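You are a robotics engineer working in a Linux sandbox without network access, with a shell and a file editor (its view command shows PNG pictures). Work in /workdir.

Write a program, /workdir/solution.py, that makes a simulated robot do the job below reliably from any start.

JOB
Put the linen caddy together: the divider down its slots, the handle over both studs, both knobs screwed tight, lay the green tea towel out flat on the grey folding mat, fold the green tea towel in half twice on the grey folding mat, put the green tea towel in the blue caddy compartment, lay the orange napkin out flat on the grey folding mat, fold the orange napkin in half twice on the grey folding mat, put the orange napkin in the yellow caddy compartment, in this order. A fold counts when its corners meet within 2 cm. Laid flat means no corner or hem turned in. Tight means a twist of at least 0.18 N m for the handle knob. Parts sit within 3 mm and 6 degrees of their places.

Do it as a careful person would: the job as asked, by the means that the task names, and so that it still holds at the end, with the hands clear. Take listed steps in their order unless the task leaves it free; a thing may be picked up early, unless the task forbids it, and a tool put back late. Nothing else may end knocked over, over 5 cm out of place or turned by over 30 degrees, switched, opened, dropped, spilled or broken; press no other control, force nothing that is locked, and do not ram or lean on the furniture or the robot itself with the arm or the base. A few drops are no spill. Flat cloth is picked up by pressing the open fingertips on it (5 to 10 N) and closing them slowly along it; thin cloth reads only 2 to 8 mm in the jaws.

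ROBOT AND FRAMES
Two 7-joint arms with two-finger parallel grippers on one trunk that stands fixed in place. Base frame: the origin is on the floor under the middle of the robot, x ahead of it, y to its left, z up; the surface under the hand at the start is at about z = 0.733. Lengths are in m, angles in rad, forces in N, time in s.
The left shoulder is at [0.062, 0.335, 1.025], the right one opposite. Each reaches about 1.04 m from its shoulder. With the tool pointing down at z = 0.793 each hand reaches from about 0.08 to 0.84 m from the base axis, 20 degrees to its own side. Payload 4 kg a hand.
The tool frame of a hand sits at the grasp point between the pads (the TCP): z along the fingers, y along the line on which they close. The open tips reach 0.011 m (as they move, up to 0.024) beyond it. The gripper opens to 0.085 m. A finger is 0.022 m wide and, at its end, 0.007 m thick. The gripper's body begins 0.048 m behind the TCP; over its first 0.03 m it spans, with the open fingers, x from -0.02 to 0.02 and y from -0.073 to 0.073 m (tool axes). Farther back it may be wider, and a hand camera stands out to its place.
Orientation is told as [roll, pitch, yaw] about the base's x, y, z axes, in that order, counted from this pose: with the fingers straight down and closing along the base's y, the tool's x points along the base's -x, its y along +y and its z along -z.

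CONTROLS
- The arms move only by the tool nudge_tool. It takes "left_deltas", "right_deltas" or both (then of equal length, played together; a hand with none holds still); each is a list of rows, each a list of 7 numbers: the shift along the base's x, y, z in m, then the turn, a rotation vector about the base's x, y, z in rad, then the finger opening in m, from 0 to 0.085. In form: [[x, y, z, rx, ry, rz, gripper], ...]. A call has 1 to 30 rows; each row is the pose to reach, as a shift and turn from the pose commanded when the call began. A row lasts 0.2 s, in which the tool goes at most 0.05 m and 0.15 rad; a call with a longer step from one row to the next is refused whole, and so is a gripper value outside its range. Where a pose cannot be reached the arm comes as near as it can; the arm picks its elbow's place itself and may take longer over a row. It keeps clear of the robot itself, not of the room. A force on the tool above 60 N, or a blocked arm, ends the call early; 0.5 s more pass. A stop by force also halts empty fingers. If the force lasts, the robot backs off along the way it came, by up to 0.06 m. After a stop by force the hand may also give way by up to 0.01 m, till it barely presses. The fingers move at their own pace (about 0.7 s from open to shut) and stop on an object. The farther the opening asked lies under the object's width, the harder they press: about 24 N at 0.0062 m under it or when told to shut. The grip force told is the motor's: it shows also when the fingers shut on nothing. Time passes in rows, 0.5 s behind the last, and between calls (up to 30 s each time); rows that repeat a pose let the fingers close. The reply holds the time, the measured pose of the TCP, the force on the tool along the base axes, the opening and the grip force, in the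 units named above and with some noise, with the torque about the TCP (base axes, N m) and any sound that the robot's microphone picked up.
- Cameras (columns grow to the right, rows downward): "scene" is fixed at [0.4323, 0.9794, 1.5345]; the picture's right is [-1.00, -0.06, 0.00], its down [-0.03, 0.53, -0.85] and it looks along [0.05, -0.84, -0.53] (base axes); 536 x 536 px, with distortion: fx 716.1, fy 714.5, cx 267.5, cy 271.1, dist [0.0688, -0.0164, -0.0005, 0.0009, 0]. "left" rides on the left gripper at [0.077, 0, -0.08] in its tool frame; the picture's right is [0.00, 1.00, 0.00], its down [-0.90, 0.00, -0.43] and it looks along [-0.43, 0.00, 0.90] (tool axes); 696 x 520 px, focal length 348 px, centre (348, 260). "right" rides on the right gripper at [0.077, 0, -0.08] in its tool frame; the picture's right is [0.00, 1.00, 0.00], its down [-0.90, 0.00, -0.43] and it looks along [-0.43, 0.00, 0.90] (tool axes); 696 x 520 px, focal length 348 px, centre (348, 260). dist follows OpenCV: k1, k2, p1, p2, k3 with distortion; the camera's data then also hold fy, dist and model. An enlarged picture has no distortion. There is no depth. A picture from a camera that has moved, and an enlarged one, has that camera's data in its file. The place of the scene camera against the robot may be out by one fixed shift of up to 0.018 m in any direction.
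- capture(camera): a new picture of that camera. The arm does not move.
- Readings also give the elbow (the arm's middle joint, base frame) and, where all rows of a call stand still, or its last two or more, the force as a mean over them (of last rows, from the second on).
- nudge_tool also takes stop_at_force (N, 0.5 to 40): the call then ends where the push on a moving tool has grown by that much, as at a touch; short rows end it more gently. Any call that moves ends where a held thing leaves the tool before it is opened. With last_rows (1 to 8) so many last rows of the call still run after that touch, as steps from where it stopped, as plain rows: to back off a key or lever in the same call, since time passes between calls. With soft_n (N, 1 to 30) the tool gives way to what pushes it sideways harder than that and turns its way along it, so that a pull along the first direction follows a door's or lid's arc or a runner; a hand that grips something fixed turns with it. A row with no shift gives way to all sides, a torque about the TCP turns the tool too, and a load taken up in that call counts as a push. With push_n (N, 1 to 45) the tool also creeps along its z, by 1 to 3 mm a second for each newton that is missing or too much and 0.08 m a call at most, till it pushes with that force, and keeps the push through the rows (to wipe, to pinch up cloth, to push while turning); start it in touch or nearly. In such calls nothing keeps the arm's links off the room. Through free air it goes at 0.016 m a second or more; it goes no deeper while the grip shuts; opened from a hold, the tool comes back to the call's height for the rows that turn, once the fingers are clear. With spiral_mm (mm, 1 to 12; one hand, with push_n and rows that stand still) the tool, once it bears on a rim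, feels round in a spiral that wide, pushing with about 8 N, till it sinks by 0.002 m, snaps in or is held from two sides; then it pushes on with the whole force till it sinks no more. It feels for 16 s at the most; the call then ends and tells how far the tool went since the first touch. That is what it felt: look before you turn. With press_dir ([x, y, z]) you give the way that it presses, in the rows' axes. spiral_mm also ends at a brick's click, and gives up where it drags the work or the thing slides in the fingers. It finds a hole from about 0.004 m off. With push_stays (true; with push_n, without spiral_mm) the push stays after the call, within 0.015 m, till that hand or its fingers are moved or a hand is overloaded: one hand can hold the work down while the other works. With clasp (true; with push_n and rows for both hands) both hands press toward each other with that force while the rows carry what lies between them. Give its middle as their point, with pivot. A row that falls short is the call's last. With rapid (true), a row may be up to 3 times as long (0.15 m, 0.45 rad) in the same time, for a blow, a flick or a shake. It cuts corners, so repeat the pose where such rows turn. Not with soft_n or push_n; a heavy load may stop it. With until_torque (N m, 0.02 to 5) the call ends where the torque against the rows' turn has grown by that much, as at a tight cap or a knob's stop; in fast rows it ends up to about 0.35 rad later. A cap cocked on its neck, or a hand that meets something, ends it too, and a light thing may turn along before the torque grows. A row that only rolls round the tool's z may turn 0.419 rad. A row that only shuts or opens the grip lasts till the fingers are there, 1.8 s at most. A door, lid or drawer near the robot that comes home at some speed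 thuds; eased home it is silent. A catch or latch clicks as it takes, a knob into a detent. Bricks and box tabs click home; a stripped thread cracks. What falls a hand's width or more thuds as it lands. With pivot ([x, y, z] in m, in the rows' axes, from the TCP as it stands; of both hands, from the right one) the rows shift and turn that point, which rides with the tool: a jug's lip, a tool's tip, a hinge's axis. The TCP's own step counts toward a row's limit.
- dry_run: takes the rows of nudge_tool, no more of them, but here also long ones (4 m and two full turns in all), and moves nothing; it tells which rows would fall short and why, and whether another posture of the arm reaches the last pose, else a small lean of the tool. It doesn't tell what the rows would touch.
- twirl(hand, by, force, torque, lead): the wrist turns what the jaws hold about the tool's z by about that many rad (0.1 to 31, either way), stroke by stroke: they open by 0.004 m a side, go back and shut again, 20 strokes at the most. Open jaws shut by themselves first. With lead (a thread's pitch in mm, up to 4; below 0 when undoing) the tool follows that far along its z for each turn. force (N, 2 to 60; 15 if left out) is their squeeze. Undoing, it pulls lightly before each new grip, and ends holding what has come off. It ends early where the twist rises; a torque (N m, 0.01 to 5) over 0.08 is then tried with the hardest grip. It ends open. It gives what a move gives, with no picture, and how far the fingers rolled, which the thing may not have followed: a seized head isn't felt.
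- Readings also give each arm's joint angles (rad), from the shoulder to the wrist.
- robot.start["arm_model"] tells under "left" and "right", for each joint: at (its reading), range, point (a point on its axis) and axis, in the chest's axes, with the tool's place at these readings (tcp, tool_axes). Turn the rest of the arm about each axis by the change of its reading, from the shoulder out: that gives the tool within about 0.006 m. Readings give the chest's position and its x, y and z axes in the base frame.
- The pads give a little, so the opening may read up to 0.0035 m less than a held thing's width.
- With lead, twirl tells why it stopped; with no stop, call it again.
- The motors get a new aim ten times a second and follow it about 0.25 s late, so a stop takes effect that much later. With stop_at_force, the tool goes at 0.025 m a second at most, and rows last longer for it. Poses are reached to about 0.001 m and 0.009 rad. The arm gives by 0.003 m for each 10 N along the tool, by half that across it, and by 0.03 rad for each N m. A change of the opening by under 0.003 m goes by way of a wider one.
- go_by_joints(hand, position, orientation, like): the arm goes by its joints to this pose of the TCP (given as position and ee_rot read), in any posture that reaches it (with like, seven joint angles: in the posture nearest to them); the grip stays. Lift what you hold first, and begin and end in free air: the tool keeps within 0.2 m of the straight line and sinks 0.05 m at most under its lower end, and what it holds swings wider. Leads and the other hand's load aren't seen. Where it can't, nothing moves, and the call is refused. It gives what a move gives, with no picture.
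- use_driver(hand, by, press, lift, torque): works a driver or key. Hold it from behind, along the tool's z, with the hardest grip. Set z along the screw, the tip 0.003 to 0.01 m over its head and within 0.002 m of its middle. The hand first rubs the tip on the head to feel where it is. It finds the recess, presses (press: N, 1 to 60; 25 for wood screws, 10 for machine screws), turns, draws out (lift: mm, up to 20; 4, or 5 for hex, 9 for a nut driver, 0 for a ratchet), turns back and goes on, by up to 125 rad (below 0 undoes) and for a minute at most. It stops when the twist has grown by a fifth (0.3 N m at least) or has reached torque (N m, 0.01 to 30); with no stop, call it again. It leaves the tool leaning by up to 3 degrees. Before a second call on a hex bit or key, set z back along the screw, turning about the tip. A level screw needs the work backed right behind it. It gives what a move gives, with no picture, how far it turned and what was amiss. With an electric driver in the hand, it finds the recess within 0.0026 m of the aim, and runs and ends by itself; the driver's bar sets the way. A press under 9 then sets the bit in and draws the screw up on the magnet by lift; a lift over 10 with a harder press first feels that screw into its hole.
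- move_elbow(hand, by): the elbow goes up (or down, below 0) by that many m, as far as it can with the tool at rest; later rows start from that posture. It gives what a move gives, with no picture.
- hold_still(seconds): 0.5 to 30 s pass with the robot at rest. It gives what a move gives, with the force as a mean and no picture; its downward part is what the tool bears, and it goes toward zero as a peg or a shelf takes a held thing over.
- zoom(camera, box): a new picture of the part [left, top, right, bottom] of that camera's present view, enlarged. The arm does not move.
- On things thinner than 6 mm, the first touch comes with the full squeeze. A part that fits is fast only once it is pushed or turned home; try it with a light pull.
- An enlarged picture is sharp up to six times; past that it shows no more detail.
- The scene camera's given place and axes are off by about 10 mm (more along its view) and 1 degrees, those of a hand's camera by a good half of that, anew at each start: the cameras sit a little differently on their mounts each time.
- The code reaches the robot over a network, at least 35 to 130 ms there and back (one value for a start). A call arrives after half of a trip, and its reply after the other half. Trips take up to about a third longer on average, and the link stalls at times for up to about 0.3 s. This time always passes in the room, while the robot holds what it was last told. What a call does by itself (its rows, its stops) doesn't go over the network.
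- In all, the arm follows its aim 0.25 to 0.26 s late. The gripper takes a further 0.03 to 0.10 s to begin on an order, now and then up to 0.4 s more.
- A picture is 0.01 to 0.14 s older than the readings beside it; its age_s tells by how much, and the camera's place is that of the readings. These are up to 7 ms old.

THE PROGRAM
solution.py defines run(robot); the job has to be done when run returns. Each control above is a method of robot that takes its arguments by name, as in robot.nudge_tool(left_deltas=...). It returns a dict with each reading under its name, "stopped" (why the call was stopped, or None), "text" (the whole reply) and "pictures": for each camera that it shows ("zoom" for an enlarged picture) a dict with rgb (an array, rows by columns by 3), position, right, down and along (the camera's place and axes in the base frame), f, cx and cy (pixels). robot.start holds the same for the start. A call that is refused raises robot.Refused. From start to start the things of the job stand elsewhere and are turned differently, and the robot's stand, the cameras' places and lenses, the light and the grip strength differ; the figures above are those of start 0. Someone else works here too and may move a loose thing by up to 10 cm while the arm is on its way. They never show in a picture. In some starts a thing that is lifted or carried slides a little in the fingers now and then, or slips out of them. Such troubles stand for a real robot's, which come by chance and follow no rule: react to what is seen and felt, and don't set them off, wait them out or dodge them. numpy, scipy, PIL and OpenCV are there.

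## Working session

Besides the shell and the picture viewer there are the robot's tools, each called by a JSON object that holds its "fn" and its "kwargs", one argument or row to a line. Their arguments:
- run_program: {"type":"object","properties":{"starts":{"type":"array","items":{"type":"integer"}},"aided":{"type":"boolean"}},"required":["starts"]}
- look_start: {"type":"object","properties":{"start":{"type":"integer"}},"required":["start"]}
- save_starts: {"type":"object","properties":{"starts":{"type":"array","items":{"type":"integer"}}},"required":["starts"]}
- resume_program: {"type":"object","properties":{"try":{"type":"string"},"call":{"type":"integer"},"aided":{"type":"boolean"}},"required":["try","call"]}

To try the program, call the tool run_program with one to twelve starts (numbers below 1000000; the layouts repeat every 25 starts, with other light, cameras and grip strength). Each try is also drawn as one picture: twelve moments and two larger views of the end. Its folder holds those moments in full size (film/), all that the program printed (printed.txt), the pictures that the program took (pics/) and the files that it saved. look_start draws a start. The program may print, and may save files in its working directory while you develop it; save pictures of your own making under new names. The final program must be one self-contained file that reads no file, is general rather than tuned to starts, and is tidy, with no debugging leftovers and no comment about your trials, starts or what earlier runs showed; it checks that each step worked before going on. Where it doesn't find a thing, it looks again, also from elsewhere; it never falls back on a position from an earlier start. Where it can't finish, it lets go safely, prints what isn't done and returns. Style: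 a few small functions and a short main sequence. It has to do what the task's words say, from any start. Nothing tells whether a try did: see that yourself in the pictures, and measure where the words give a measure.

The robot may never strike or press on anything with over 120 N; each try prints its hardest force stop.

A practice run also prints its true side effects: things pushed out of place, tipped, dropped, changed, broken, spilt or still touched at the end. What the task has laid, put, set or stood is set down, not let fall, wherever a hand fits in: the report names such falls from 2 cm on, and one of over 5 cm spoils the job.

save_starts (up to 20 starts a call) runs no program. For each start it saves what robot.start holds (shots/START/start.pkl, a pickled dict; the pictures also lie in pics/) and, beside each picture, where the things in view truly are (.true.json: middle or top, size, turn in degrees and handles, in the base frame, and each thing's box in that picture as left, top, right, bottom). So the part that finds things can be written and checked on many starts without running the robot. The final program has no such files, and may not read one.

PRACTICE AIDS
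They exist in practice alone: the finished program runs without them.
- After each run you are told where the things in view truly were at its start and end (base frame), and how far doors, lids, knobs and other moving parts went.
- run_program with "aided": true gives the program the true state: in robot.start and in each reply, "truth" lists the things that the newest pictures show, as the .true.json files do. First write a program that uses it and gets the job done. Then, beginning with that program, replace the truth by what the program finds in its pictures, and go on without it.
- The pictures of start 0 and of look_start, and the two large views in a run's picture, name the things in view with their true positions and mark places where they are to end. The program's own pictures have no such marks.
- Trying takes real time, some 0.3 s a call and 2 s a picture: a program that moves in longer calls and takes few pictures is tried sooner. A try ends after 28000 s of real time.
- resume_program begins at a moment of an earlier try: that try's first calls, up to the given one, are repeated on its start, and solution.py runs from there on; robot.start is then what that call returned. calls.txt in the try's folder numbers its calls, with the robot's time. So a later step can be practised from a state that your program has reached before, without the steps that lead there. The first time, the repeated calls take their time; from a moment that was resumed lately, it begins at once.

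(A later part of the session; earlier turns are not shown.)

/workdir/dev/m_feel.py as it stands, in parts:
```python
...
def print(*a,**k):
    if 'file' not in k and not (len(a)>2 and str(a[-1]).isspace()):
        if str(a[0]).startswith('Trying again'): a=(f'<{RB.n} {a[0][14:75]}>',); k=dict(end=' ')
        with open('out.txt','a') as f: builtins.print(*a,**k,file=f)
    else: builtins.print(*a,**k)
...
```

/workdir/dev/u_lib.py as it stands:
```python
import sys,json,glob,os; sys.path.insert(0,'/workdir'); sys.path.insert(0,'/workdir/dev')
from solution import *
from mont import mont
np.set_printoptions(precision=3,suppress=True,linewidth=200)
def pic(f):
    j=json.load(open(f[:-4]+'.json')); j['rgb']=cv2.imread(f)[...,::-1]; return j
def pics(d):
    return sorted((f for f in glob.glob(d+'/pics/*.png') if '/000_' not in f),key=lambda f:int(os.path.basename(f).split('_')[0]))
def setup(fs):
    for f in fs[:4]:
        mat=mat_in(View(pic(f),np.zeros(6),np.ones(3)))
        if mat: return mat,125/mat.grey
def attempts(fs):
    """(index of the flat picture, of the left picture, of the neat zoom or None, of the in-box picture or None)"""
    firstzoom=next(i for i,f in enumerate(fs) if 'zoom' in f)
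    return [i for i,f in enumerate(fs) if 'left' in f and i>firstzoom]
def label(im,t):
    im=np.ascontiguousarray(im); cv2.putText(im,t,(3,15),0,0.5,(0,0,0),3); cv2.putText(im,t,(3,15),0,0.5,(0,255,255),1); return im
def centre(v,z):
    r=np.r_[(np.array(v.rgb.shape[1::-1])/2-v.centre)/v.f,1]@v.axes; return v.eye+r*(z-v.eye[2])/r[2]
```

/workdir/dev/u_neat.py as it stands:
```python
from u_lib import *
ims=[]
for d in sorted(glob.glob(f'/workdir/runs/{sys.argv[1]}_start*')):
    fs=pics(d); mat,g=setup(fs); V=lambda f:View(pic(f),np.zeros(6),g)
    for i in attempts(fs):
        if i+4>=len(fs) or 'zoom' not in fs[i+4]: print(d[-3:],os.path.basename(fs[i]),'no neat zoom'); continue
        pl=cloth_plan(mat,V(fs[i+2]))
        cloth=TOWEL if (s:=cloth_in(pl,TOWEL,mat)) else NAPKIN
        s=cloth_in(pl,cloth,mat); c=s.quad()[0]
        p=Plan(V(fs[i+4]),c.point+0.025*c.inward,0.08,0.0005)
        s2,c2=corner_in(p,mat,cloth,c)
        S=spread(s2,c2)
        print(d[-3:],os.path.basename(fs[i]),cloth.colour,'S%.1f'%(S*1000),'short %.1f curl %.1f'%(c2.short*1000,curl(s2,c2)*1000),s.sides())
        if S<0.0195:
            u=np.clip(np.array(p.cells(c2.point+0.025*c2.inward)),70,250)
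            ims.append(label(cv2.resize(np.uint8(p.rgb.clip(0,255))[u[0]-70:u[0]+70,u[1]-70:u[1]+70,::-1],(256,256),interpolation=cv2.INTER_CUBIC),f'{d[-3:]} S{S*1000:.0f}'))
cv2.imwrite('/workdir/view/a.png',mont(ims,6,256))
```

{"fn": "run_program", "kwargs": {
  "starts": [237,238,239,240,241,242,243,244,245,246,247,248]
}}

```text
start 237: the program ran to its end; ended at 3559 s after 1589 calls; force stops 0; side effects: none; picture: runs/133_start237/film.png
truly, at the start (base frame, m): caddy divider middle [0.643, -0.25, 0.761], turned -111.0 degrees; caddy handle middle [0.377, -0.281, 0.741], turned -3.0 degrees; handle knob middle [0.383, -0.162, 0.744], turned -111.0 degrees; handle knob middle [0.376, -0.221, 0.744], turned 14.0 degrees; green tea towel middle [0.301, 0.188, 0.75], its own corners [[0.306, 0.261, 0.731], [0.256, 0.221, 0.731], [0.389, 0.057, 0.733], [0.431, 0.108, 0.732]], 25% lying open; grey folding mat top [0.5, -0.185, 0.733], turned -90.0 degrees; blue caddy compartment top [0.379, -0.545, 0.736], turned -90.0 degrees; orange napkin middle [0.654, 0.156, 0.745], its own corners [[0.703, 0.189, 0.731], [0.73, 0.108, 0.747], [0.626, 0.008, 0.734], [0.569, 0.205, 0.731]], 37% lying open; yellow caddy compartment top [0.622, -0.545, 0.736], turned -90.0 degrees; linen caddy middle [0.49, -0.545, 0.805], turned -90.0 degrees; fountain tower middle [0.44, 0.378, 0.797], turned -90.0 degrees; fountain auger middle [0.535, 0.398, 0.819], turned -90.0 degrees
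truly, at the end (base frame, m): caddy divider middle [0.537, -0.542, 0.764], turned -88.0 degrees; caddy handle middle [0.536, -0.543, 0.858], turned -88.0 degrees; handle knob middle [0.541, -0.66, 0.877], turned -76.0 degrees; handle knob middle [0.532, -0.426, 0.877], turned 50.0 degrees; green tea towel middle [0.398, -0.559, 0.74], its own corners [[0.297, -0.491, 0.743], [0.296, -0.493, 0.742], [0.296, -0.495, 0.738], [0.298, -0.494, 0.748]], 26% lying open; grey folding mat top [0.5, -0.185, 0.733], turned -90.0 degrees; blue caddy compartment top [0.405, -0.548, 0.736], turned -88.0 degrees; orange napkin middle [0.662, -0.548, 0.74], its own corners [[0.588, -0.477, 0.744], [0.586, -0.478, 0.737], [0.582, -0.475, 0.737], [0.589, -0.477, 0.743]], 25% lying open; yellow caddy compartment top [0.648, -0.539, 0.736], turned -88.0 degrees; linen caddy middle [0.517, -0.544, 0.805], turned -88.0 degrees; fountain tower middle [0.44, 0.378, 0.797], turned -90.0 degrees; fountain auger middle [0.535, 0.398, 0.819], turned -90.0 degrees; medium tier middle [0.425, 0.483, 0.743], turned -90.0 degrees; small tier middle [0.325, 0.393, 0.743], turned -90.0 degrees; fountain crown middle [0.3, 0.498, 0.742], turned -90.0 degrees; fountain base middle [0.44, 0.633, 0.772], turned -90.0 degrees
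Trying again: a move was cut short (stopped in row 3 (right hand): the held thing left the tool; the commanded pose is now the measured one).
Trying again: the corners of the green tea towel do not meet.
Trying again: the pinch took no cloth.
Trying again: the arm does not get to the cloth.
Trying again: the pinch took no cloth.
Trying again: the arm does not get to the cloth.
Trying again: a move was cut short (stopped in row 3 (right hand): the held thing left the tool; the commanded pose is now the measured one).
Trying again: a move was cut short (stopped in row 4 (right hand): the held thing left the tool; the commanded pose is now the measured one).
Trying again: a move was cut short (stopped in row 3 (right hand): the held thing left the tool; the commanded pose is now the measured one).
Trying again: a move was cut short (stopped in row 7 (right hand): the held thing left the tool; the commanded pose is now the measured one).
Trying again: a move was cut short (stopped in row 10 (left hand): the held thing left the tool; the commanded pose is now the measured one).
Trying again: the robot refused a move (it found no way there; nothing moved).
Trying again: a move was cut short (stopped in row 4 (left hand): the held thing left the tool; the commanded pose is now the measured one).
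The caddy is put together, with the tea towel and the napkin folded in it.

start 238: the program ran to its end; ended at 3552 s after 1532 calls; force stops 0; side effects: none; picture: runs/133_start238/film.png
truly, at the start (base frame, m): caddy divider middle [0.807, -0.251, 0.761], turned 108.0 degrees; caddy handle middle [0.673, -0.198, 0.741], turned -82.0 degrees; handle knob middle [0.495, -0.312, 0.744], turned 7.0 degrees; handle knob middle [0.539, -0.108, 0.744], turned -45.0 degrees; green tea towel middle [0.46, 0.109, 0.749], its own corners [[0.414, 0.198, 0.731], [0.39, 0.12, 0.735], [0.566, 0.042, 0.734], [0.525, 0.144, 0.746]], 26% lying open; grey folding mat top [0.6, -0.185, 0.733], turned -90.0 degrees; blue caddy compartment top [0.479, -0.545, 0.736], turned -90.0 degrees; orange napkin middle [0.727, 0.17, 0.747], its own corners [[0.776, 0.181, 0.731], [0.76, 0.088, 0.766], [0.756, 0.096, 0.74], [0.664, 0.256, 0.731]], 25% lying open; yellow caddy compartment top [0.722, -0.545, 0.736], turned -90.0 degrees; fountain tower middle [0.54, 0.378, 0.797], turned -90.0 degrees; linen caddy middle [0.59, -0.545, 0.805], turned -90.0 degrees; fountain auger middle [0.635, 0.398, 0.819], turned -90.0 degrees; small tier middle [0.425, 0.393, 0.743], turned -90.0 degrees; peg stand middle [0.635, 0.398, 0.741], turned -90.0 degrees; medium tier middle [0.525, 0.483, 0.743], turned -90.0 degrees
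truly, at the end (base frame, m): caddy divider middle [0.606, -0.544, 0.764], turned -90.0 degrees; caddy handle middle [0.607, -0.544, 0.858], turned -91.0 degrees; handle knob middle [0.607, -0.426, 0.877], turned 47.0 degrees; handle knob middle [0.606, -0.66, 0.877], turned -6.0 degrees; green tea towel middle [0.461, -0.556, 0.74], its own corners [[0.356, -0.493, 0.748], [0.362, -0.493, 0.737], [0.359, -0.49, 0.738], [0.358, -0.492, 0.739]], 25% lying open; grey folding mat top [0.6, -0.185, 0.733], turned -90.0 degrees; blue caddy compartment top [0.475, -0.542, 0.736], turned -90.0 degrees; orange napkin middle [0.731, -0.555, 0.739], its own corners [[0.654, -0.485, 0.737], [0.657, -0.486, 0.745], [0.656, -0.488, 0.744], [0.655, -0.485, 0.737]], 26% lying open; yellow caddy compartment top [0.718, -0.544, 0.736], turned -90.0 degrees; linen caddy middle [0.587, -0.543, 0.805], turned -90.0 degrees; fountain tower middle [0.54, 0.378, 0.797], turned -90.0 degrees
Trying again: a move was cut short (stopped in row 1 (right hand): the held thing left the tool; the commanded pose is now the measured one).
Trying again: the divider had fallen.
Trying again: the corners of the green tea towel do not meet.
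Trying again: the corners of the green tea towel do not meet.
Trying again: the arm does not get to the cloth.
Trying again: a move was cut short (stopped in row 12 (right hand): the held thing left the tool; the commanded pose is now the measured one).
Trying again: the corners of the orange napkin do not meet.
Trying again: a move was cut short (stopped in row 1 (left hand): the held thing left the tool; the commanded pose is now the measured one).
The caddy is put together, with the tea towel and the napkin folded in it.

start 239: the program ran to its end; ended at 2581 s after 1108 calls; force stops 0; side effects: none; picture: runs/133_start239/film.png
truly, at the start (base frame, m): caddy divider middle [0.68, -0.203, 0.761], turned -95.0 degrees; caddy handle middle [0.779, -0.227, 0.741], turned -72.0 degrees; handle knob middle [0.623, -0.313, 0.744], turned -109.0 degrees; handle knob middle [0.589, -0.129, 0.744], turned -112.0 degrees; green tea towel middle [0.423, 0.126, 0.75], its own corners [[0.414, 0.213, 0.731], [0.364, 0.159, 0.735], [0.47, 0.002, 0.734], [0.512, 0.018, 0.735]], 27% lying open; grey folding mat top [0.6, -0.185, 0.733], turned -90.0 degrees; blue caddy compartment top [0.479, -0.545, 0.736], turned -90.0 degrees; orange napkin middle [0.67, 0.173, 0.746], its own corners [[0.711, 0.19, 0.731], [0.754, 0.126, 0.735], [0.648, 0.075, 0.731], [0.623, 0.299, 0.731]], 32% lying open; yellow caddy compartment top [0.722, -0.545, 0.736], turned -90.0 degrees; fountain tower middle [0.54, 0.378, 0.797], turned -90.0 degrees; linen caddy middle [0.59, -0.545, 0.805], turned -90.0 degrees; small tier middle [0.425, 0.393, 0.743], turned -90.0 degrees; fountain auger middle [0.635, 0.398, 0.819], turned -90.0 degrees
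truly, at the end (base frame, m): caddy divider middle [0.612, -0.541, 0.764], turned -91.0 degrees; caddy handle middle [0.612, -0.542, 0.858], turned -91.0 degrees; handle knob middle [0.614, -0.424, 0.877], turned -126.0 degrees; handle knob middle [0.609, -0.658, 0.877], turned -73.0 degrees; green tea towel middle [0.47, -0.548, 0.74], its own corners [[0.37, -0.481, 0.749], [0.383, -0.488, 0.744], [0.373, -0.479, 0.737], [0.369, -0.484, 0.749]], 25% lying open; grey folding mat top [0.6, -0.185, 0.733], turned -90.0 degrees; blue caddy compartment top [0.48, -0.539, 0.736], turned -91.0 degrees; orange napkin middle [0.736, -0.564, 0.739], its own corners [[0.66, -0.494, 0.746], [0.662, -0.492, 0.737], [0.664, -0.49, 0.737], [0.66, -0.491, 0.738]], 26% lying open; yellow caddy compartment top [0.723, -0.543, 0.736], turned -91.0 degrees; linen caddy middle [0.592, -0.541, 0.805], turned -91.0 degrees; fountain tower middle [0.54, 0.378, 0.797], turned -90.0 degrees; fountain crown middle [0.4, 0.498, 0.742], turned -90.0 degrees; small tier middle [0.425, 0.393, 0.743], turned -90.0 degrees; tier spacer middle [0.39, 0.593, 0.738], turned -90.0 degrees; medium tier middle [0.525, 0.483, 0.743], turned -90.0 degrees; fountain auger middle [0.635, 0.398, 0.819], turned -90.0 degrees
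Trying again: the fingers met something on the way to the handle.
Trying again: a move was cut short (stopped in row 12 (left hand): the held thing left the tool; the commanded pose is now the measured one).
Trying again: not all layers are in the fingers.
Trying again: the orange napkin is not in its compartment.
Trying again: a move was cut short (stopped in row 4 (right hand): the held thing left the tool; the commanded pose is now the measured one).
Trying again: a move was cut short (stopped in row 4 (right hand): the held thing left the tool; the commanded pose is now the measured one).
The caddy is put together, with the tea towel and the napkin folded in it.

start 240: the program ran to its end; ended at 1935 s after 792 calls; force stops 0; side effects: none; picture: runs/133_start240/film.png
truly, at the start (base frame, m): caddy divider middle [0.62, -0.182, 0.761], turned -44.0 degrees; caddy handle middle [0.37, -0.377, 0.741], turned -4.0 degrees; handle knob middle [0.474, -0.316, 0.744], turned -44.0 degrees; handle knob middle [0.348, -0.285, 0.744], turned -94.0 degrees; green tea towel middle [0.368, 0.146, 0.747], its own corners [[0.34, 0.234, 0.731], [0.311, 0.164, 0.734], [0.455, 0.081, 0.731], [0.469, 0.148, 0.731]], 27% lying open; grey folding mat top [0.5, -0.235, 0.733], turned -90.0 degrees; blue caddy compartment top [0.379, -0.595, 0.736], turned -90.0 degrees; orange napkin middle [0.636, 0.105, 0.747], its own corners [[0.688, 0.111, 0.731], [0.719, 0.053, 0.733], [0.629, 0.016, 0.731], [0.563, 0.201, 0.731]], 29% lying open; yellow caddy compartment top [0.622, -0.595, 0.736], turned -90.0 degrees; linen caddy middle [0.49, -0.595, 0.805], turned -90.0 degrees; fountain tower middle [0.44, 0.328, 0.797], turned -90.0 degrees; fountain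 auger middle [0.535, 0.348, 0.819], turned -90.0 degrees
truly, at the end (base frame, m): caddy divider middle [0.508, -0.598, 0.764], turned -90.0 degrees; caddy handle middle [0.507, -0.597, 0.858], turned 90.0 degrees; handle knob middle [0.508, -0.714, 0.877], turned -2.0 degrees; handle knob middle [0.508, -0.48, 0.877], turned -54.0 degrees; green tea towel middle [0.366, -0.611, 0.74], its own corners [[0.264, -0.55, 0.737], [0.266, -0.543, 0.744], [0.265, -0.543, 0.741], [0.263, -0.55, 0.739]], 26% lying open; grey folding mat top [0.5, -0.235, 0.733], turned -90.0 degrees; blue caddy compartment top [0.376, -0.597, 0.736], turned -90.0 degrees; orange napkin middle [0.628, -0.609, 0.739], its own corners [[0.548, -0.542, 0.737], [0.557, -0.539, 0.739], [0.555, -0.537, 0.738], [0.546, -0.538, 0.738]], 27% lying open; yellow caddy compartment top [0.619, -0.597, 0.736], turned -90.0 degrees; linen caddy middle [0.488, -0.597, 0.805], turned -90.0 degrees
Trying again: the handle is not in the fingers.
Trying again: the handle had fallen.
Trying again: a move was cut short (stopped in row 1 (left hand): the held thing left the tool; the commanded pose is now the measured one).
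Trying again: a move was cut short (stopped in row 1 (right hand): the held thing left the tool; the commanded pose is now the measured one).
The caddy is put together, with the tea towel and the napkin folded in it.

start 241: the program ran to its end; ended at 3778 s after 1657 calls; force stops 0; side effects: none; picture: runs/133_start241/film.png
truly, at the start (base frame, m): caddy divider middle [0.647, -0.26, 0.761], turned -91.0 degrees; caddy handle middle [0.597, -0.209, 0.741], turned 93.0 degrees; handle knob middle [0.383, -0.275, 0.744], turned -29.0 degrees; handle knob middle [0.722, -0.366, 0.744], turned 50.0 degrees; green tea towel middle [0.365, 0.133, 0.748], its own corners [[0.332, 0.211, 0.731], [0.309, 0.149, 0.733], [0.473, 0.052, 0.734], [0.484, 0.158, 0.732]], 28% lying open; grey folding mat top [0.55, -0.185, 0.733], turned -90.0 degrees; blue caddy compartment top [0.429, -0.545, 0.736], turned -90.0 degrees; orange napkin middle [0.638, 0.189, 0.745], its own corners [[0.686, 0.21, 0.731], [0.728, 0.14, 0.731], [0.559, 0.098, 0.731], [0.583, 0.314, 0.731]], 37% lying open; yellow caddy compartment top [0.672, -0.545, 0.736], turned -90.0 degrees; fountain tower middle [0.49, 0.378, 0.797], turned -90.0 degrees; linen caddy middle [0.54, -0.545, 0.805], turned -90.0 degrees; fountain auger middle [0.585, 0.398, 0.819], turned -90.0 degrees; peg stand middle [0.585, 0.398, 0.741], turned -90.0 degrees; small tier middle [0.375, 0.393, 0.743], turned -90.0 degrees; medium tier middle [0.475, 0.483, 0.743], turned -90.0 degrees
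truly, at the end (base frame, m): caddy divider middle [0.562, -0.545, 0.764], turned -91.0 degrees; caddy handle middle [0.563, -0.543, 0.858], turned 89.0 degrees; handle knob middle [0.559, -0.661, 0.877], turned 13.0 degrees; handle knob middle [0.565, -0.427, 0.877], turned 88.0 degrees; green tea towel middle [0.424, -0.553, 0.74], its own corners [[0.32, -0.493, 0.742], [0.317, -0.496, 0.745], [0.318, -0.495, 0.746], [0.321, -0.497, 0.738]], 26% lying open; grey folding mat top [0.55, -0.185, 0.733], turned -90.0 degrees; blue caddy compartment top [0.431, -0.541, 0.736], turned -91.0 degrees; orange napkin middle [0.685, -0.555, 0.739], its own corners [[0.611, -0.483, 0.739], [0.607, -0.483, 0.737], [0.612, -0.487, 0.737], [0.609, -0.485, 0.74]], 26% lying open; yellow caddy compartment top [0.673, -0.546, 0.736], turned -91.0 degrees; linen caddy middle [0.542, -0.543, 0.805], turned -91.0 degrees; fountain tower middle [0.49, 0.378, 0.797], turned -90.0 degrees; fountain crown middle [0.35, 0.498, 0.742], turned -90.0 degrees; small tier middle [0.375, 0.393, 0.743], turned -90.0 degrees; medium tier middle [0.475, 0.483, 0.743], turned -90.0 degrees; fountain auger middle [0.585, 0.398, 0.819], turned -90.0 degrees; tier spacer middle [0.34, 0.593, 0.738], turned -90.0 degrees
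Trying again: the divider did not go into its place.
Trying again: a move was cut short (stopped in row 20 (left hand): the held thing left the tool; the commanded pose is now the measured one).
Trying again: a move was cut short (stopped in row 4 (left hand): the held thing left the tool; the commanded pose is now the measured one).
Trying again: the corners of the orange napkin do not meet.
Trying again: the corners of the orange napkin do not meet.
Trying again: the corners of the orange napkin do not meet.
The caddy is put together, with the tea towel and the napkin folded in it.

start 242: the program ran to its end; ended at 1942 s after 763 calls; force stops 0; side effects: none; picture: runs/133_start242/film.png
truly, at the start (base frame, m): caddy divider middle [0.676, -0.126, 0.761], turned -63.0 degrees; caddy handle middle [0.612, -0.281, 0.741], turned -7.0 degrees; handle knob middle [0.535, -0.08, 0.744], turned 100.0 degrees; handle knob middle [0.415, -0.269, 0.744], turned 76.0 degrees; green tea towel middle [0.384, 0.094, 0.749], its own corners [[0.394, 0.172, 0.731], [0.35, 0.117, 0.731], [0.446, -0.027, 0.734], [0.502, 0.02, 0.735]], 27% lying open; grey folding mat top [0.55, -0.185, 0.733], turned -90.0 degrees; blue caddy compartment top [0.428, -0.545, 0.736], turned -90.0 degrees; orange napkin middle [0.671, 0.174, 0.749], its own corners [[0.708, 0.187, 0.731], [0.752, 0.124, 0.731], [0.738, 0.16, 0.77], [0.587, 0.259, 0.731]], 26% lying open; yellow caddy compartment top [0.671, -0.545, 0.736], turned -90.0 degrees; linen caddy middle [0.54, -0.545, 0.805], turned -90.0 degrees; fountain tower middle [0.49, 0.378, 0.797], turned -90.0 degrees; fountain auger middle [0.585, 0.397, 0.819], turned -90.0 degrees; small tier middle [0.375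, 0.393, 0.743], turned -90.0 degrees
truly, at the end (base frame, m): caddy divider middle [0.562, -0.547, 0.764], turned -90.0 degrees; caddy handle middle [0.561, -0.545, 0.858], turned -90.0 degrees; handle knob middle [0.561, -0.663, 0.877], turned 139.0 degrees; handle knob middle [0.562, -0.429, 0.877], turned 115.0 degrees; green tea towel middle [0.414, -0.564, 0.74], its own corners [[0.315, -0.486, 0.741], [0.315, -0.495, 0.74], [0.317, -0.495, 0.737], [0.317, -0.493, 0.743]], 26% lying open; grey folding mat top [0.55, -0.185, 0.733], turned -90.0 degrees; blue caddy compartment top [0.43, -0.545, 0.736], turned -90.0 degrees; orange napkin middle [0.681, -0.552, 0.739], its own corners [[0.603, -0.485, 0.752], [0.602, -0.482, 0.742], [0.604, -0.488, 0.74], [0.606, -0.487, 0.739]], 26% lying open; yellow caddy compartment top [0.673, -0.546, 0.736], turned -90.0 degrees; linen caddy middle [0.541, -0.546, 0.805], turned -90.0 degrees
Trying again: the corners of the orange napkin do not meet.
The caddy is put together, with the tea towel and the napkin folded in it.

start 243: the program ran to its end; ended at 4638 s after 2070 calls; force stops 0; side effects: none; picture: runs/133_start243/film.png
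truly, at the start (base frame, m): caddy divider middle [0.667, -0.311, 0.761], turned 86.0 degrees; caddy handle middle [0.563, -0.223, 0.741], turned -112.0 degrees; handle knob middle [0.515, -0.396, 0.744], turned 141.0 degrees; handle knob middle [0.457, -0.306, 0.744], turned 106.0 degrees; green tea towel middle [0.394, 0.093, 0.746], its own corners [[0.374, 0.182, 0.731], [0.339, 0.116, 0.732], [0.481, 0.004, 0.731], [0.53, 0.047, 0.731]], 29% lying open; grey folding mat top [0.55, -0.235, 0.733], turned -90.0 degrees; blue caddy compartment top [0.429, -0.595, 0.736], turned -90.0 degrees; orange napkin middle [0.637, 0.137, 0.749], its own corners [[0.676, 0.165, 0.73], [0.726, 0.102, 0.731], [0.64, 0.073, 0.731], [0.556, 0.252, 0.731]], 31% lying open; yellow caddy compartment top [0.672, -0.595, 0.736], turned -90.0 degrees; linen caddy middle [0.54, -0.595, 0.805], turned -90.0 degrees; fountain tower middle [0.49, 0.328, 0.797], turned -90.0 degrees; small tier middle [0.375, 0.343, 0.743], turned -90.0 degrees
truly, at the end (base frame, m): caddy divider middle [0.559, -0.593, 0.764], turned 89.0 degrees; caddy handle middle [0.56, -0.593, 0.858], turned -91.0 degrees; handle knob middle [0.562, -0.476, 0.877], turned 19.0 degrees; handle knob middle [0.557, -0.71, 0.877], turned 145.0 degrees; green tea towel middle [0.419, -0.6, 0.74], its own corners [[0.322, -0.53, 0.742], [0.318, -0.535, 0.741], [0.32, -0.534, 0.737], [0.319, -0.535, 0.742]], 26% lying open; grey folding mat top [0.55, -0.235, 0.733], turned -90.0 degrees; blue caddy compartment top [0.428, -0.59, 0.736], turned -91.0 degrees; orange napkin middle [0.685, -0.603, 0.739], its own corners [[0.607, -0.536, 0.745], [0.61, -0.532, 0.74], [0.605, -0.54, 0.738], [0.605, -0.54, 0.737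]], 26% lying open; yellow caddy compartment top [0.671, -0.596, 0.736], turned -91.0 degrees; linen caddy middle [0.539, -0.593, 0.805], turned -91.0 degrees
Trying again: a move was cut short (stopped in row 19 (right hand): the held thing left the tool; the commanded pose is now the measured one).
Trying again: the cloth does not come taut between the hands.
Trying again: the corners of the green tea towel do not meet.
Trying again: a move was cut short (stopped in row 1 (right hand): the held thing left the tool; the commanded pose is now the measured one).
Trying again: the corners of the orange napkin do not meet.
Trying again: the orange napkin is not where it was seen.
The caddy is put together, with the tea towel and the napkin folded in it.

start 244: the program ran to its end; ended at 3097 s after 1344 calls; force stops 0; side effects: none; picture: runs/133_start244/film.png
truly, at the start (base frame, m): caddy divider middle [0.683, -0.402, 0.761], turned -44.0 degrees; caddy handle middle [0.555, -0.293, 0.741], turned -86.0 degrees; handle knob middle [0.429, -0.425, 0.744], turned -6.0 degrees; handle knob middle [0.523, -0.468, 0.744], turned 88.0 degrees; green tea towel middle [0.4, 0.061, 0.747], its own corners [[0.389, 0.142, 0.731], [0.351, 0.091, 0.735], [0.491, -0.037, 0.731], [0.558, 0.037, 0.732]], 28% lying open; grey folding mat top [0.55, -0.285, 0.733], turned -90.0 degrees; blue caddy compartment top [0.428, -0.645, 0.736], turned -90.0 degrees; orange napkin middle [0.699, 0.072, 0.748], its own corners [[0.734, 0.084, 0.731], [0.749, 0.012, 0.743], [0.735, 0.021, 0.75], [0.654, 0.186, 0.731]], 27% lying open; yellow caddy compartment top [0.671, -0.645, 0.736], turned -90.0 degrees; linen caddy middle [0.54, -0.645, 0.805], turned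 -90.0 degrees; fountain tower middle [0.49, 0.278, 0.797], turned -90.0 degrees; small tier middle [0.375, 0.293, 0.743], turned -90.0 degrees; fountain auger middle [0.585, 0.297, 0.819], turned -90.0 degrees; peg stand middle [0.585, 0.297, 0.741], turned -90.0 degrees
truly, at the end (base frame, m): caddy divider middle [0.558, -0.645, 0.764], turned -90.0 degrees; caddy handle middle [0.558, -0.645, 0.858], turned -90.0 degrees; handle knob middle [0.558, -0.762, 0.877], turned 23.0 degrees; handle knob middle [0.558, -0.528, 0.877], turned -42.0 degrees; green tea towel middle [0.414, -0.66, 0.74], its own corners [[0.31, -0.598, 0.737], [0.315, -0.596, 0.746], [0.315, -0.586, 0.74], [0.309, -0.596, 0.739]], 26% lying open; grey folding mat top [0.55, -0.285, 0.733], turned -90.0 degrees; blue caddy compartment top [0.426, -0.645, 0.736], turned -90.0 degrees; orange napkin middle [0.679, -0.658, 0.74], its own corners [[0.6, -0.59, 0.74], [0.615, -0.604, 0.739], [0.6, -0.593, 0.737], [0.605, -0.596, 0.748]], 25% lying open; yellow caddy compartment top [0.669, -0.645, 0.736], turned -90.0 degrees; linen caddy middle [0.538, -0.645, 0.805], turned -90.0 degrees; fountain tower middle [0.49, 0.278, 0.797], turned -90.0 degrees; small tier middle [0.375, 0.293, 0.743], turned -90.0 degrees; fountain auger middle [0.585, 0.297, 0.819], turned -90.0 degrees
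Trying again: a move was cut short (stopped in row 13 (right hand): the held thing left the tool; the commanded pose is now the measured one).
Trying again: a move was cut short (stopped in row 16 (left hand): the held thing left the tool; the commanded pose is now the measured one).
Trying again: the corners of the orange napkin do not meet.
Trying again: a move was cut short (stopped in row 10 (right hand): the held thing left the tool; the commanded pose is now the measured one).
Trying again: the pinch took no cloth.
Trying again: the pinch took no cloth.
The caddy is put together, with the tea towel and the napkin folded in it.

start 245: the program ran to its end; ended at 4442 s after 1932 calls; force stops 0; side effects: none; picture: runs/133_start245/film.png
truly, at the start (base frame, m): caddy divider middle [0.577, -0.195, 0.761], turned 94.0 degrees; caddy handle middle [0.329, -0.192, 0.741], turned -100.0 degrees; handle knob middle [0.443, -0.158, 0.744], turned 69.0 degrees; handle knob middle [0.432, -0.334, 0.744], turned -70.0 degrees; green tea towel middle [0.351, 0.122, 0.747], its own corners [[0.333, 0.21, 0.731], [0.307, 0.143, 0.731], [0.44, 0.016, 0.731], [0.489, 0.082, 0.732]], 29% lying open; grey folding mat top [0.5, -0.235, 0.733], turned -90.0 degrees; blue caddy compartment top [0.378, -0.595, 0.736], turned -90.0 degrees; orange napkin middle [0.65, 0.127, 0.746], its own corners [[0.686, 0.145, 0.731], [0.724, 0.081, 0.736], [0.712, 0.067, 0.735], [0.568, 0.227, 0.731]], 28% lying open; yellow caddy compartment top [0.621, -0.595, 0.736], turned -90.0 degrees; linen caddy middle [0.49, -0.595, 0.805], turned -90.0 degrees; fountain tower middle [0.44, 0.328, 0.797], turned -90.0 degrees; fountain auger middle [0.535, 0.347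, 0.819], turned -90.0 degrees; small tier middle [0.325, 0.343, 0.743], turned -90.0 degrees
truly, at the end (base frame, m): caddy divider middle [0.511, -0.592, 0.764], turned 90.0 degrees; caddy handle middle [0.51, -0.593, 0.858], turned -90.0 degrees; handle knob middle [0.51, -0.475, 0.877], turned -113.0 degrees; handle knob middle [0.512, -0.709, 0.877], turned -34.0 degrees; green tea towel middle [0.373, -0.607, 0.74], its own corners [[0.269, -0.546, 0.741], [0.269, -0.552, 0.745], [0.266, -0.547, 0.748], [0.269, -0.551, 0.739]], 26% lying open; grey folding mat top [0.5, -0.235, 0.733], turned -90.0 degrees; blue caddy compartment top [0.38, -0.593, 0.736], turned -90.0 degrees; orange napkin middle [0.633, -0.603, 0.74], its own corners [[0.55, -0.532, 0.737], [0.556, -0.534, 0.742], [0.559, -0.533, 0.745], [0.554, -0.54, 0.737]], 25% lying open; yellow caddy compartment top [0.623, -0.592, 0.736], turned -90.0 degrees; linen caddy middle [0.491, -0.593, 0.805], turned -90.0 degrees; fountain tower middle [0.44, 0.328, 0.797], turned -90.0 degrees; fountain auger middle [0.535, 0.347, 0.819], turned -90.0 degrees; fountain crown middle [0.3, 0.448, 0.742], turned -90.0 degrees; medium tier middle [0.425, 0.433, 0.743], turned -90.0 degrees; fountain base middle [0.44, 0.583, 0.772], turned -90.0 degrees; small tier middle [0.325, 0.343, 0.743], turned -90.0 degrees
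Trying again: a move was cut short (stopped in row 2 (right hand): the held thing left the tool; the commanded pose is now the measured one).
Trying again: the knob had fallen.
Trying again: the pinch took no cloth.
Trying again: a move was cut short (stopped in row 3 (right hand): the held thing left the tool; the commanded pose is now the measured one).
Trying again: the corners of the orange napkin do not meet.
Trying again: a move was cut short (stopped in row 15 (left hand): the held thing left the tool; the commanded pose is now the measured one).
Trying again: a move was cut short (stopped in row 15 (right hand): the held thing left the tool; the commanded pose is now the measured one).
Trying again: a move was cut short (stopped in row 5 (left hand): the held thing left the tool; the commanded pose is now the measured one).
Trying again: the corners of the orange napkin do not meet.
Trying again: the corners of the orange napkin do not meet.
Trying again: the corners of the orange napkin do not meet.
Trying again: the corners of the orange napkin do not meet.
Trying again: a move was cut short (stopped in row 3 (right hand): the held thing left the tool; the commanded pose is now the measured one).
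The caddy is put together, with the tea towel and the napkin folded in it.

start 246: the program ran to its end; ended at 3404 s after 1518 calls; force stops 0; side effects: none; picture: runs/133_start246/film.png
truly, at the start (base frame, m): caddy divider middle [0.484, -0.187, 0.761], turned 9.0 degrees; caddy handle middle [0.74, -0.166, 0.741], turned 76.0 degrees; handle knob middle [0.588, -0.248, 0.744], turned -137.0 degrees; handle knob middle [0.436, -0.278, 0.744], turned -172.0 degrees; green tea towel middle [0.399, 0.137, 0.748], its own corners [[0.362, 0.23, 0.731], [0.333, 0.165, 0.734], [0.513, 0.088, 0.731], [0.512, 0.115, 0.739]], 26% lying open; grey folding mat top [0.55, -0.185, 0.733], turned -90.0 degrees; blue caddy compartment top [0.429, -0.545, 0.736], turned -90.0 degrees; orange napkin middle [0.658, 0.179, 0.746], its own corners [[0.687, 0.203, 0.731], [0.738, 0.143, 0.735], [0.728, 0.145, 0.735], [0.561, 0.268, 0.731]], 28% lying open; yellow caddy compartment top [0.672, -0.545, 0.736], turned -90.0 degrees; fountain tower middle [0.49, 0.378, 0.797], turned -90.0 degrees; linen caddy middle [0.54, -0.545, 0.805], turned -90.0 degrees; fountain auger middle [0.585, 0.398, 0.819], turned -90.0 degrees; small tier middle [0.375, 0.393, 0.743], turned -90.0 degrees
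truly, at the end (base frame, m): caddy divider middle [0.562, -0.542, 0.764], turned 90.0 degrees; caddy handle middle [0.562, -0.543, 0.858], turned 90.0 degrees; handle knob middle [0.562, -0.66, 0.877], turned -97.0 degrees; handle knob middle [0.561, -0.426, 0.877], turned -130.0 degrees; green tea towel middle [0.425, -0.556, 0.74], its own corners [[0.321, -0.495, 0.75], [0.325, -0.496, 0.737], [0.318, -0.494, 0.738], [0.322, -0.494, 0.74]], 26% lying open; grey folding mat top [0.55, -0.185, 0.733], turned -90.0 degrees; blue caddy compartment top [0.43, -0.544, 0.736], turned -90.0 degrees; orange napkin middle [0.684, -0.552, 0.739], its own corners [[0.604, -0.482, 0.742], [0.604, -0.485, 0.738], [0.605, -0.49, 0.737], [0.606, -0.486, 0.748]], 26% lying open; yellow caddy compartment top [0.673, -0.543, 0.736], turned -90.0 degrees; linen caddy middle [0.542, -0.543, 0.805], turned -90.0 degrees; fountain tower middle [0.49, 0.378, 0.797], turned -90.0 degrees; fountain crown middle [0.35, 0.498, 0.742], turned -90.0 degrees; small tier middle [0.375, 0.393, 0.743], turned -90.0 degrees; medium tier middle [0.475, 0.483, 0.743], turned -90.0 degrees; fountain auger middle [0.585, 0.398, 0.819], turned -90.0 degrees; tier spacer middle [0.34, 0.593, 0.738], turned -90.0 degrees
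Trying again: the knob is not in the fingers.
Trying again: the pinch took no cloth.
Trying again: a move was cut short (stopped in row 16 (left hand): the held thing left the tool; the commanded pose is now the measured one).
Trying again: the cloth does not come taut between the hands.
Trying again: the orange napkin did not stay neatly folded.
Trying again: the corners of the orange napkin do not meet.
The caddy is put together, with the tea towel and the napkin folded in it.

start 247: the program ran to its end; ended at 1785 s after 715 calls; force stops 0; side effects: none; picture: runs/133_start247/film.png
truly, at the start (base frame, m): caddy divider middle [0.539, -0.191, 0.761], turned 31.0 degrees; caddy handle middle [0.452, -0.327, 0.741], turned 162.0 degrees; handle knob middle [0.396, -0.172, 0.744], turned 145.0 degrees; handle knob middle [0.504, -0.031, 0.744], turned 61.0 degrees; green tea towel middle [0.417, 0.125, 0.746], its own corners [[0.396, 0.211, 0.731], [0.358, 0.143, 0.733], [0.507, 0.035, 0.734], [0.529, 0.118, 0.732]], 28% lying open; grey folding mat top [0.55, -0.185, 0.733], turned -90.0 degrees; blue caddy compartment top [0.429, -0.545, 0.736], turned -90.0 degrees; orange napkin middle [0.675, 0.166, 0.747], its own corners [[0.712, 0.183, 0.731], [0.766, 0.112, 0.75], [0.638, 0.123, 0.732], [0.638, 0.308, 0.731]], 36% lying open; yellow caddy compartment top [0.672, -0.545, 0.736], turned -90.0 degrees; fountain tower middle [0.49, 0.378, 0.797], turned -90.0 degrees; fountain auger middle [0.585, 0.398, 0.819], turned -90.0 degrees; small tier middle [0.375, 0.393, 0.743], turned -90.0 degrees; linen caddy middle [0.54, -0.545, 0.805], turned -90.0 degrees; peg stand middle [0.585, 0.398, 0.741], turned -90.0 degrees
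truly, at the end (base frame, m): caddy divider middle [0.558, -0.542, 0.764], turned 90.0 degrees; caddy handle middle [0.558, -0.543, 0.858], turned 90.0 degrees; handle knob middle [0.558, -0.659, 0.877], turned 176.0 degrees; handle knob middle [0.558, -0.425, 0.877], turned -154.0 degrees; green tea towel middle [0.417, -0.56, 0.741], its own corners [[0.313, -0.492, 0.742], [0.315, -0.496, 0.74], [0.316, -0.496, 0.737], [0.318, -0.497, 0.743]], 26% lying open; grey folding mat top [0.55, -0.185, 0.733], turned -90.0 degrees; blue caddy compartment top [0.426, -0.542, 0.736], turned -90.0 degrees; orange napkin middle [0.686, -0.568, 0.739], its own corners [[0.603, -0.498, 0.738], [0.606, -0.504, 0.739], [0.608, -0.504, 0.742], [0.608, -0.503, 0.737]], 25% lying open; yellow caddy compartment top [0.669, -0.542, 0.736], turned -90.0 degrees; linen caddy middle [0.538, -0.542, 0.805], turned -90.0 degrees; fountain tower middle [0.49, 0.378, 0.797], turned -90.0 degrees; fountain crown middle [0.35, 0.498, 0.742], turned -90.0 degrees; small tier middle [0.375, 0.393, 0.743], turned -90.0 degrees; medium tier middle [0.475, 0.483, 0.743], turned -90.0 degrees; tier spacer middle [0.34, 0.593, 0.738], turned -90.0 degrees; fountain base middle [0.49, 0.633, 0.772], turned -90.0 degrees
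Trying again: the handle is not in the fingers.
Trying again: the knob had fallen.
The caddy is put together, with the tea towel and the napkin folded in it.

start 248: the program ran to its end; ended at 2562 s after 1040 calls; force stops 0; side effects: none; picture: runs/133_start248/film.png
truly, at the start (base frame, m): caddy divider middle [0.717, -0.279, 0.761], turned -40.0 degrees; caddy handle middle [0.523, -0.146, 0.741], turned 0.0 degrees; handle knob middle [0.39, -0.251, 0.744], turned 162.0 degrees; handle knob middle [0.558, -0.36, 0.744], turned 133.0 degrees; green tea towel middle [0.427, 0.142, 0.747], its own corners [[0.406, 0.231, 0.731], [0.365, 0.175, 0.731], [0.5, 0.063, 0.731], [0.525, 0.189, 0.732]], 27% lying open; grey folding mat top [0.55, -0.185, 0.733], turned -90.0 degrees; blue caddy compartment top [0.428, -0.545, 0.736], turned -90.0 degrees; orange napkin middle [0.66, 0.178, 0.744], its own corners [[0.7, 0.198, 0.731], [0.745, 0.142, 0.74], [0.664, 0.056, 0.731], [0.586, 0.295, 0.731]], 33% lying open; yellow caddy compartment top [0.671, -0.545, 0.736], turned -90.0 degrees; linen caddy middle [0.54, -0.545, 0.805], turned -90.0 degrees; fountain tower middle [0.49, 0.378, 0.797], turned -90.0 degrees; fountain auger middle [0.585, 0.397, 0.819], turned -90.0 degrees; small tier middle [0.375, 0.393, 0.743], turned -90.0 degrees
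truly, at the end (base frame, m): caddy divider middle [0.562, -0.55, 0.764], turned -92.0 degrees; caddy handle middle [0.561, -0.551, 0.858], turned -92.0 degrees; handle knob middle [0.558, -0.668, 0.877], turned -160.0 degrees; handle knob middle [0.565, -0.434, 0.877], turned 29.0 degrees; green tea towel middle [0.415, -0.554, 0.74], its own corners [[0.313, -0.487, 0.738], [0.312, -0.488, 0.741], [0.311, -0.492, 0.746], [0.313, -0.491, 0.737]], 26% lying open; grey folding mat top [0.55, -0.185, 0.733], turned -90.0 degrees; blue caddy compartment top [0.43, -0.547, 0.736], turned -92.0 degrees; orange napkin middle [0.682, -0.563, 0.739], its own corners [[0.601, -0.499, 0.737], [0.601, -0.501, 0.743], [0.606, -0.499, 0.743], [0.601, -0.499, 0.738]], 26% lying open; yellow caddy compartment top [0.673, -0.554, 0.736], turned -92.0 degrees; linen caddy middle [0.542, -0.55, 0.805], turned -92.0 degrees; fountain tower middle [0.49, 0.378, 0.797], turned -90.0 degrees; fountain crown middle [0.35, 0.498, 0.742], turned -90.0 degrees; small tier middle [0.375, 0.393, 0.743], turned -90.0 degrees; medium tier middle [0.475, 0.483, 0.743], turned -90.0 degrees; fountain auger middle [0.585, 0.397, 0.819], turned -90.0 degrees; tier spacer middle [0.34, 0.592, 0.738], turned -90.0 degrees
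Trying again: a move was cut short (stopped in row 4 (left hand): the held thing left the tool; the commanded pose is now the measured one).
Trying again: the cloth does not come taut between the hands.
Trying again: the corners of the orange napkin do not meet.
Trying again: the pinch took no cloth.
Trying again: the corners of the orange napkin do not meet.
Trying again: a move was cut short (stopped in row 3 (left hand): the held thing left the tool; the commanded pose is now the measured one).
Trying again: a move was cut short (stopped in row 6 (left hand): the held thing left the tool; the commanded pose is now the measured one).
Trying again: the cloth does not come taut between the hands.
The caddy is put together, with the tea towel and the napkin folded in it.
```

```bash
cd /workdir; python3 - <<'E'
import numpy as np
from scipy.spatial.distance import pdist
D={237:([[0.297,-0.491,0.743],[0.296,-0.493,0.742],[0.296,-0.495,0.738],[0.298,-0.494,0.748]],[[0.588,-0.477,0.744],[0.586,-0.478,0.737],[0.582,-0.475,0.737],[0.589,-0.477,0.743]]),
238:([[0.356,-0.493,0.748],[0.362,-0.493,0.737],[0.359,-0.49,0.738],[0.358,-0.492,0.739]],[[0.654,-0.485,0.737],[0.657,-0.486,0.745],[0.656,-0.488,0.744],[0.655,-0.485,0.737]]),
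239:([[0.37,-0.481,0.749],[0.383,-0.488,0.744],[0.373,-0.479,0.737],[0.369,-0.484,0.749]],[[0.66,-0.494,0.746],[0.662,-0.492,0.737],[0.664,-0.49,0.737],[0.66,-0.491,0.738]]),
240:([[0.264,-0.55,0.737],[0.266,-0.543,0.744],[0.265,-0.543,0.741],[0.263,-0.55,0.739]],[[0.548,-0.542,0.737],[0.557,-0.539,0.739],[0.555,-0.537,0.738],[0.546,-0.538,0.738]]),
241:([[0.32,-0.493,0.742],[0.317,-0.496,0.745],[0.318,-0.495,0.746],[0.321,-0.497,0.738]],[[0.611,-0.483,0.739],[0.607,-0.483,0.737],[0.612,-0.487,0.737],[0.609,-0.485,0.74]]),
242:([[0.315,-0.486,0.741],[0.315,-0.495,0.74],[0.317,-0.495,0.737],[0.317,-0.493,0.743]],[[0.603,-0.485,0.752],[0.602,-0.482,0.742],[0.604,-0.488,0.74],[0.606,-0.487,0.739]]),
243:([[0.322,-0.53,0.742],[0.318,-0.535,0.741],[0.32,-0.534,0.737],[0.319,-0.535,0.742]],[[0.607,-0.536,0.745],[0.61,-0.532,0.74],[0.605,-0.54,0.738],[0.605,-0.54,0.737]]),
244:([[0.31,-0.598,0.737],[0.315,-0.596,0.746],[0.315,-0.586,0.74],[0.309,-0.596,0.739]],[[0.6,-0.59,0.74],[0.615,-0.604,0.739],[0.6,-0.593,0.737],[0.605,-0.596,0.748]]),
245:([[0.269,-0.546,0.741],[0.269,-0.552,0.745],[0.266,-0.547,0.748],[0.269,-0.551,0.739]],[[0.55,-0.532,0.737],[0.556,-0.534,0.742],[0.559,-0.533,0.745],[0.554,-0.54,0.737]]),
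246:([[0.321,-0.495,0.75],[0.325,-0.496,0.737],[0.318,-0.494,0.738],[0.322,-0.494,0.74]],[[0.604,-0.482,0.742],[0.604,-0.485,0.738],[0.605,-0.49,0.737],[0.606,-0.486,0.748]]),
247:([[0.313,-0.492,0.742],[0.315,-0.496,0.74],[0.316,-0.496,0.737],[0.318,-0.497,0.743]],[[0.603,-0.498,0.738],[0.606,-0.504,0.739],[0.608,-0.504,0.742],[0.608,-0.503,0.737]]),
248:([[0.313,-0.487,0.738],[0.312,-0.488,0.741],[0.311,-0.492,0.746],[0.313,-0.491,0.737]],[[0.601,-0.499,0.737],[0.601,-0.501,0.743],[0.606,-0.499,0.743],[0.601,-0.499,0.738]])}
for k,v in D.items(): print(k,*[round(pdist(c).max()*1000,1) for c in v])
E
cd dev; python3 u_box.py 133; python3 u_neat.py 133 | grep -v "no neat" | awk '{print $1,$3,$4,$6,$8}' | tr '\n' ';'; python3 u_box.py 133 >/dev/null
```

```text
237 10.2 9.4
238 12.5 8.6
239 15.6 10.6
240 10.1 11.1
241 8.8 6.4
242 10.0 13.5
243 6.7 9.9
244 13.3 20.5
245 10.3 12.1
246 13.6 11.7
247 7.1 8.8
248 9.6 7.8
237 g S1 | 237 o S4 | 238 g S1 | 238 o S3 | 239 g S2 | /workdir/runs/133_start239/pics/984_right.png none
239 o S5 | 240 g S2 | 240 o S12 | 241 g S4 | 241 o S2 | 242 g S1 | 242 o S18 NOT| 243 g S5 | 243 o S6 | 244 g S6 | 244 o S9 | 245 g S1 | 245 o S5 | 246 g S2 | 246 o S13 NOT| 246 o S1 | 247 g S1 | 247 o S3 | 248 g S2 | 248 o S4 | 237 green S19.2 8.4 12.8;237 green S17.7 4.7 8.6;237 green S10.2 4.4 6.0;237 orange S11.2 2.1 3.9;238 green S14.8 7.9 9.1;238 green S17.1 2.9 4.7;238 green S13.9 4.6 6.6;238 orange S17.1 4.4 8.5;238 orange S9.1 0.9 1.0;239 green S11.8 3.1 4.4;239 orange S4.5 5.4 9.1;239 orange S13.5 8.6 11.8;240 green S5.0 4.5 6.2;240 orange S5.9 0.4 0.5;241 green S8.6 2.1 4.1;241 orange S15.1 7.9 11.1;241 orange S11.3 10.5 12.5;241 orange S7.8 1.3 -0.4;242 green S10.5 4.5 5.4;242 orange S13.4 2.2 3.5;242 orange S5.5 6.7 11.3;243 green S12.8 9.1 11.9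;243 green S10.5 3.7 5.7;243 orange S16.9 1.3 3.7;243 orange S5.5 5.0 8.5;244 green S11.9 2.2 -0.1;244 orange S14.7 4.2 5.5;245 green S7.5 7.4 12.2;245 orange S16.9 0.5 -1.6;245 orange S50.1 2.0 4.1;245 orange S20.4 0.4 -2.5;245 orange S15.0 2.6 5.3;245 orange S10.1 1.2 1.4;246 green S6.0 1.0 -0.9;246 orange S9.6 7.1 11.8;246 orange S52.0 7.6 11.0;246 orange S6.4 5.3 7.9;247 green S4.0 1.6 0.5;247 orange S12.1 0.6 -0.8;248 green S7.8 3.1 2.5;248 orange S13.7 5.5 9.3;248 orange S8.3 2.3 4.6;
```

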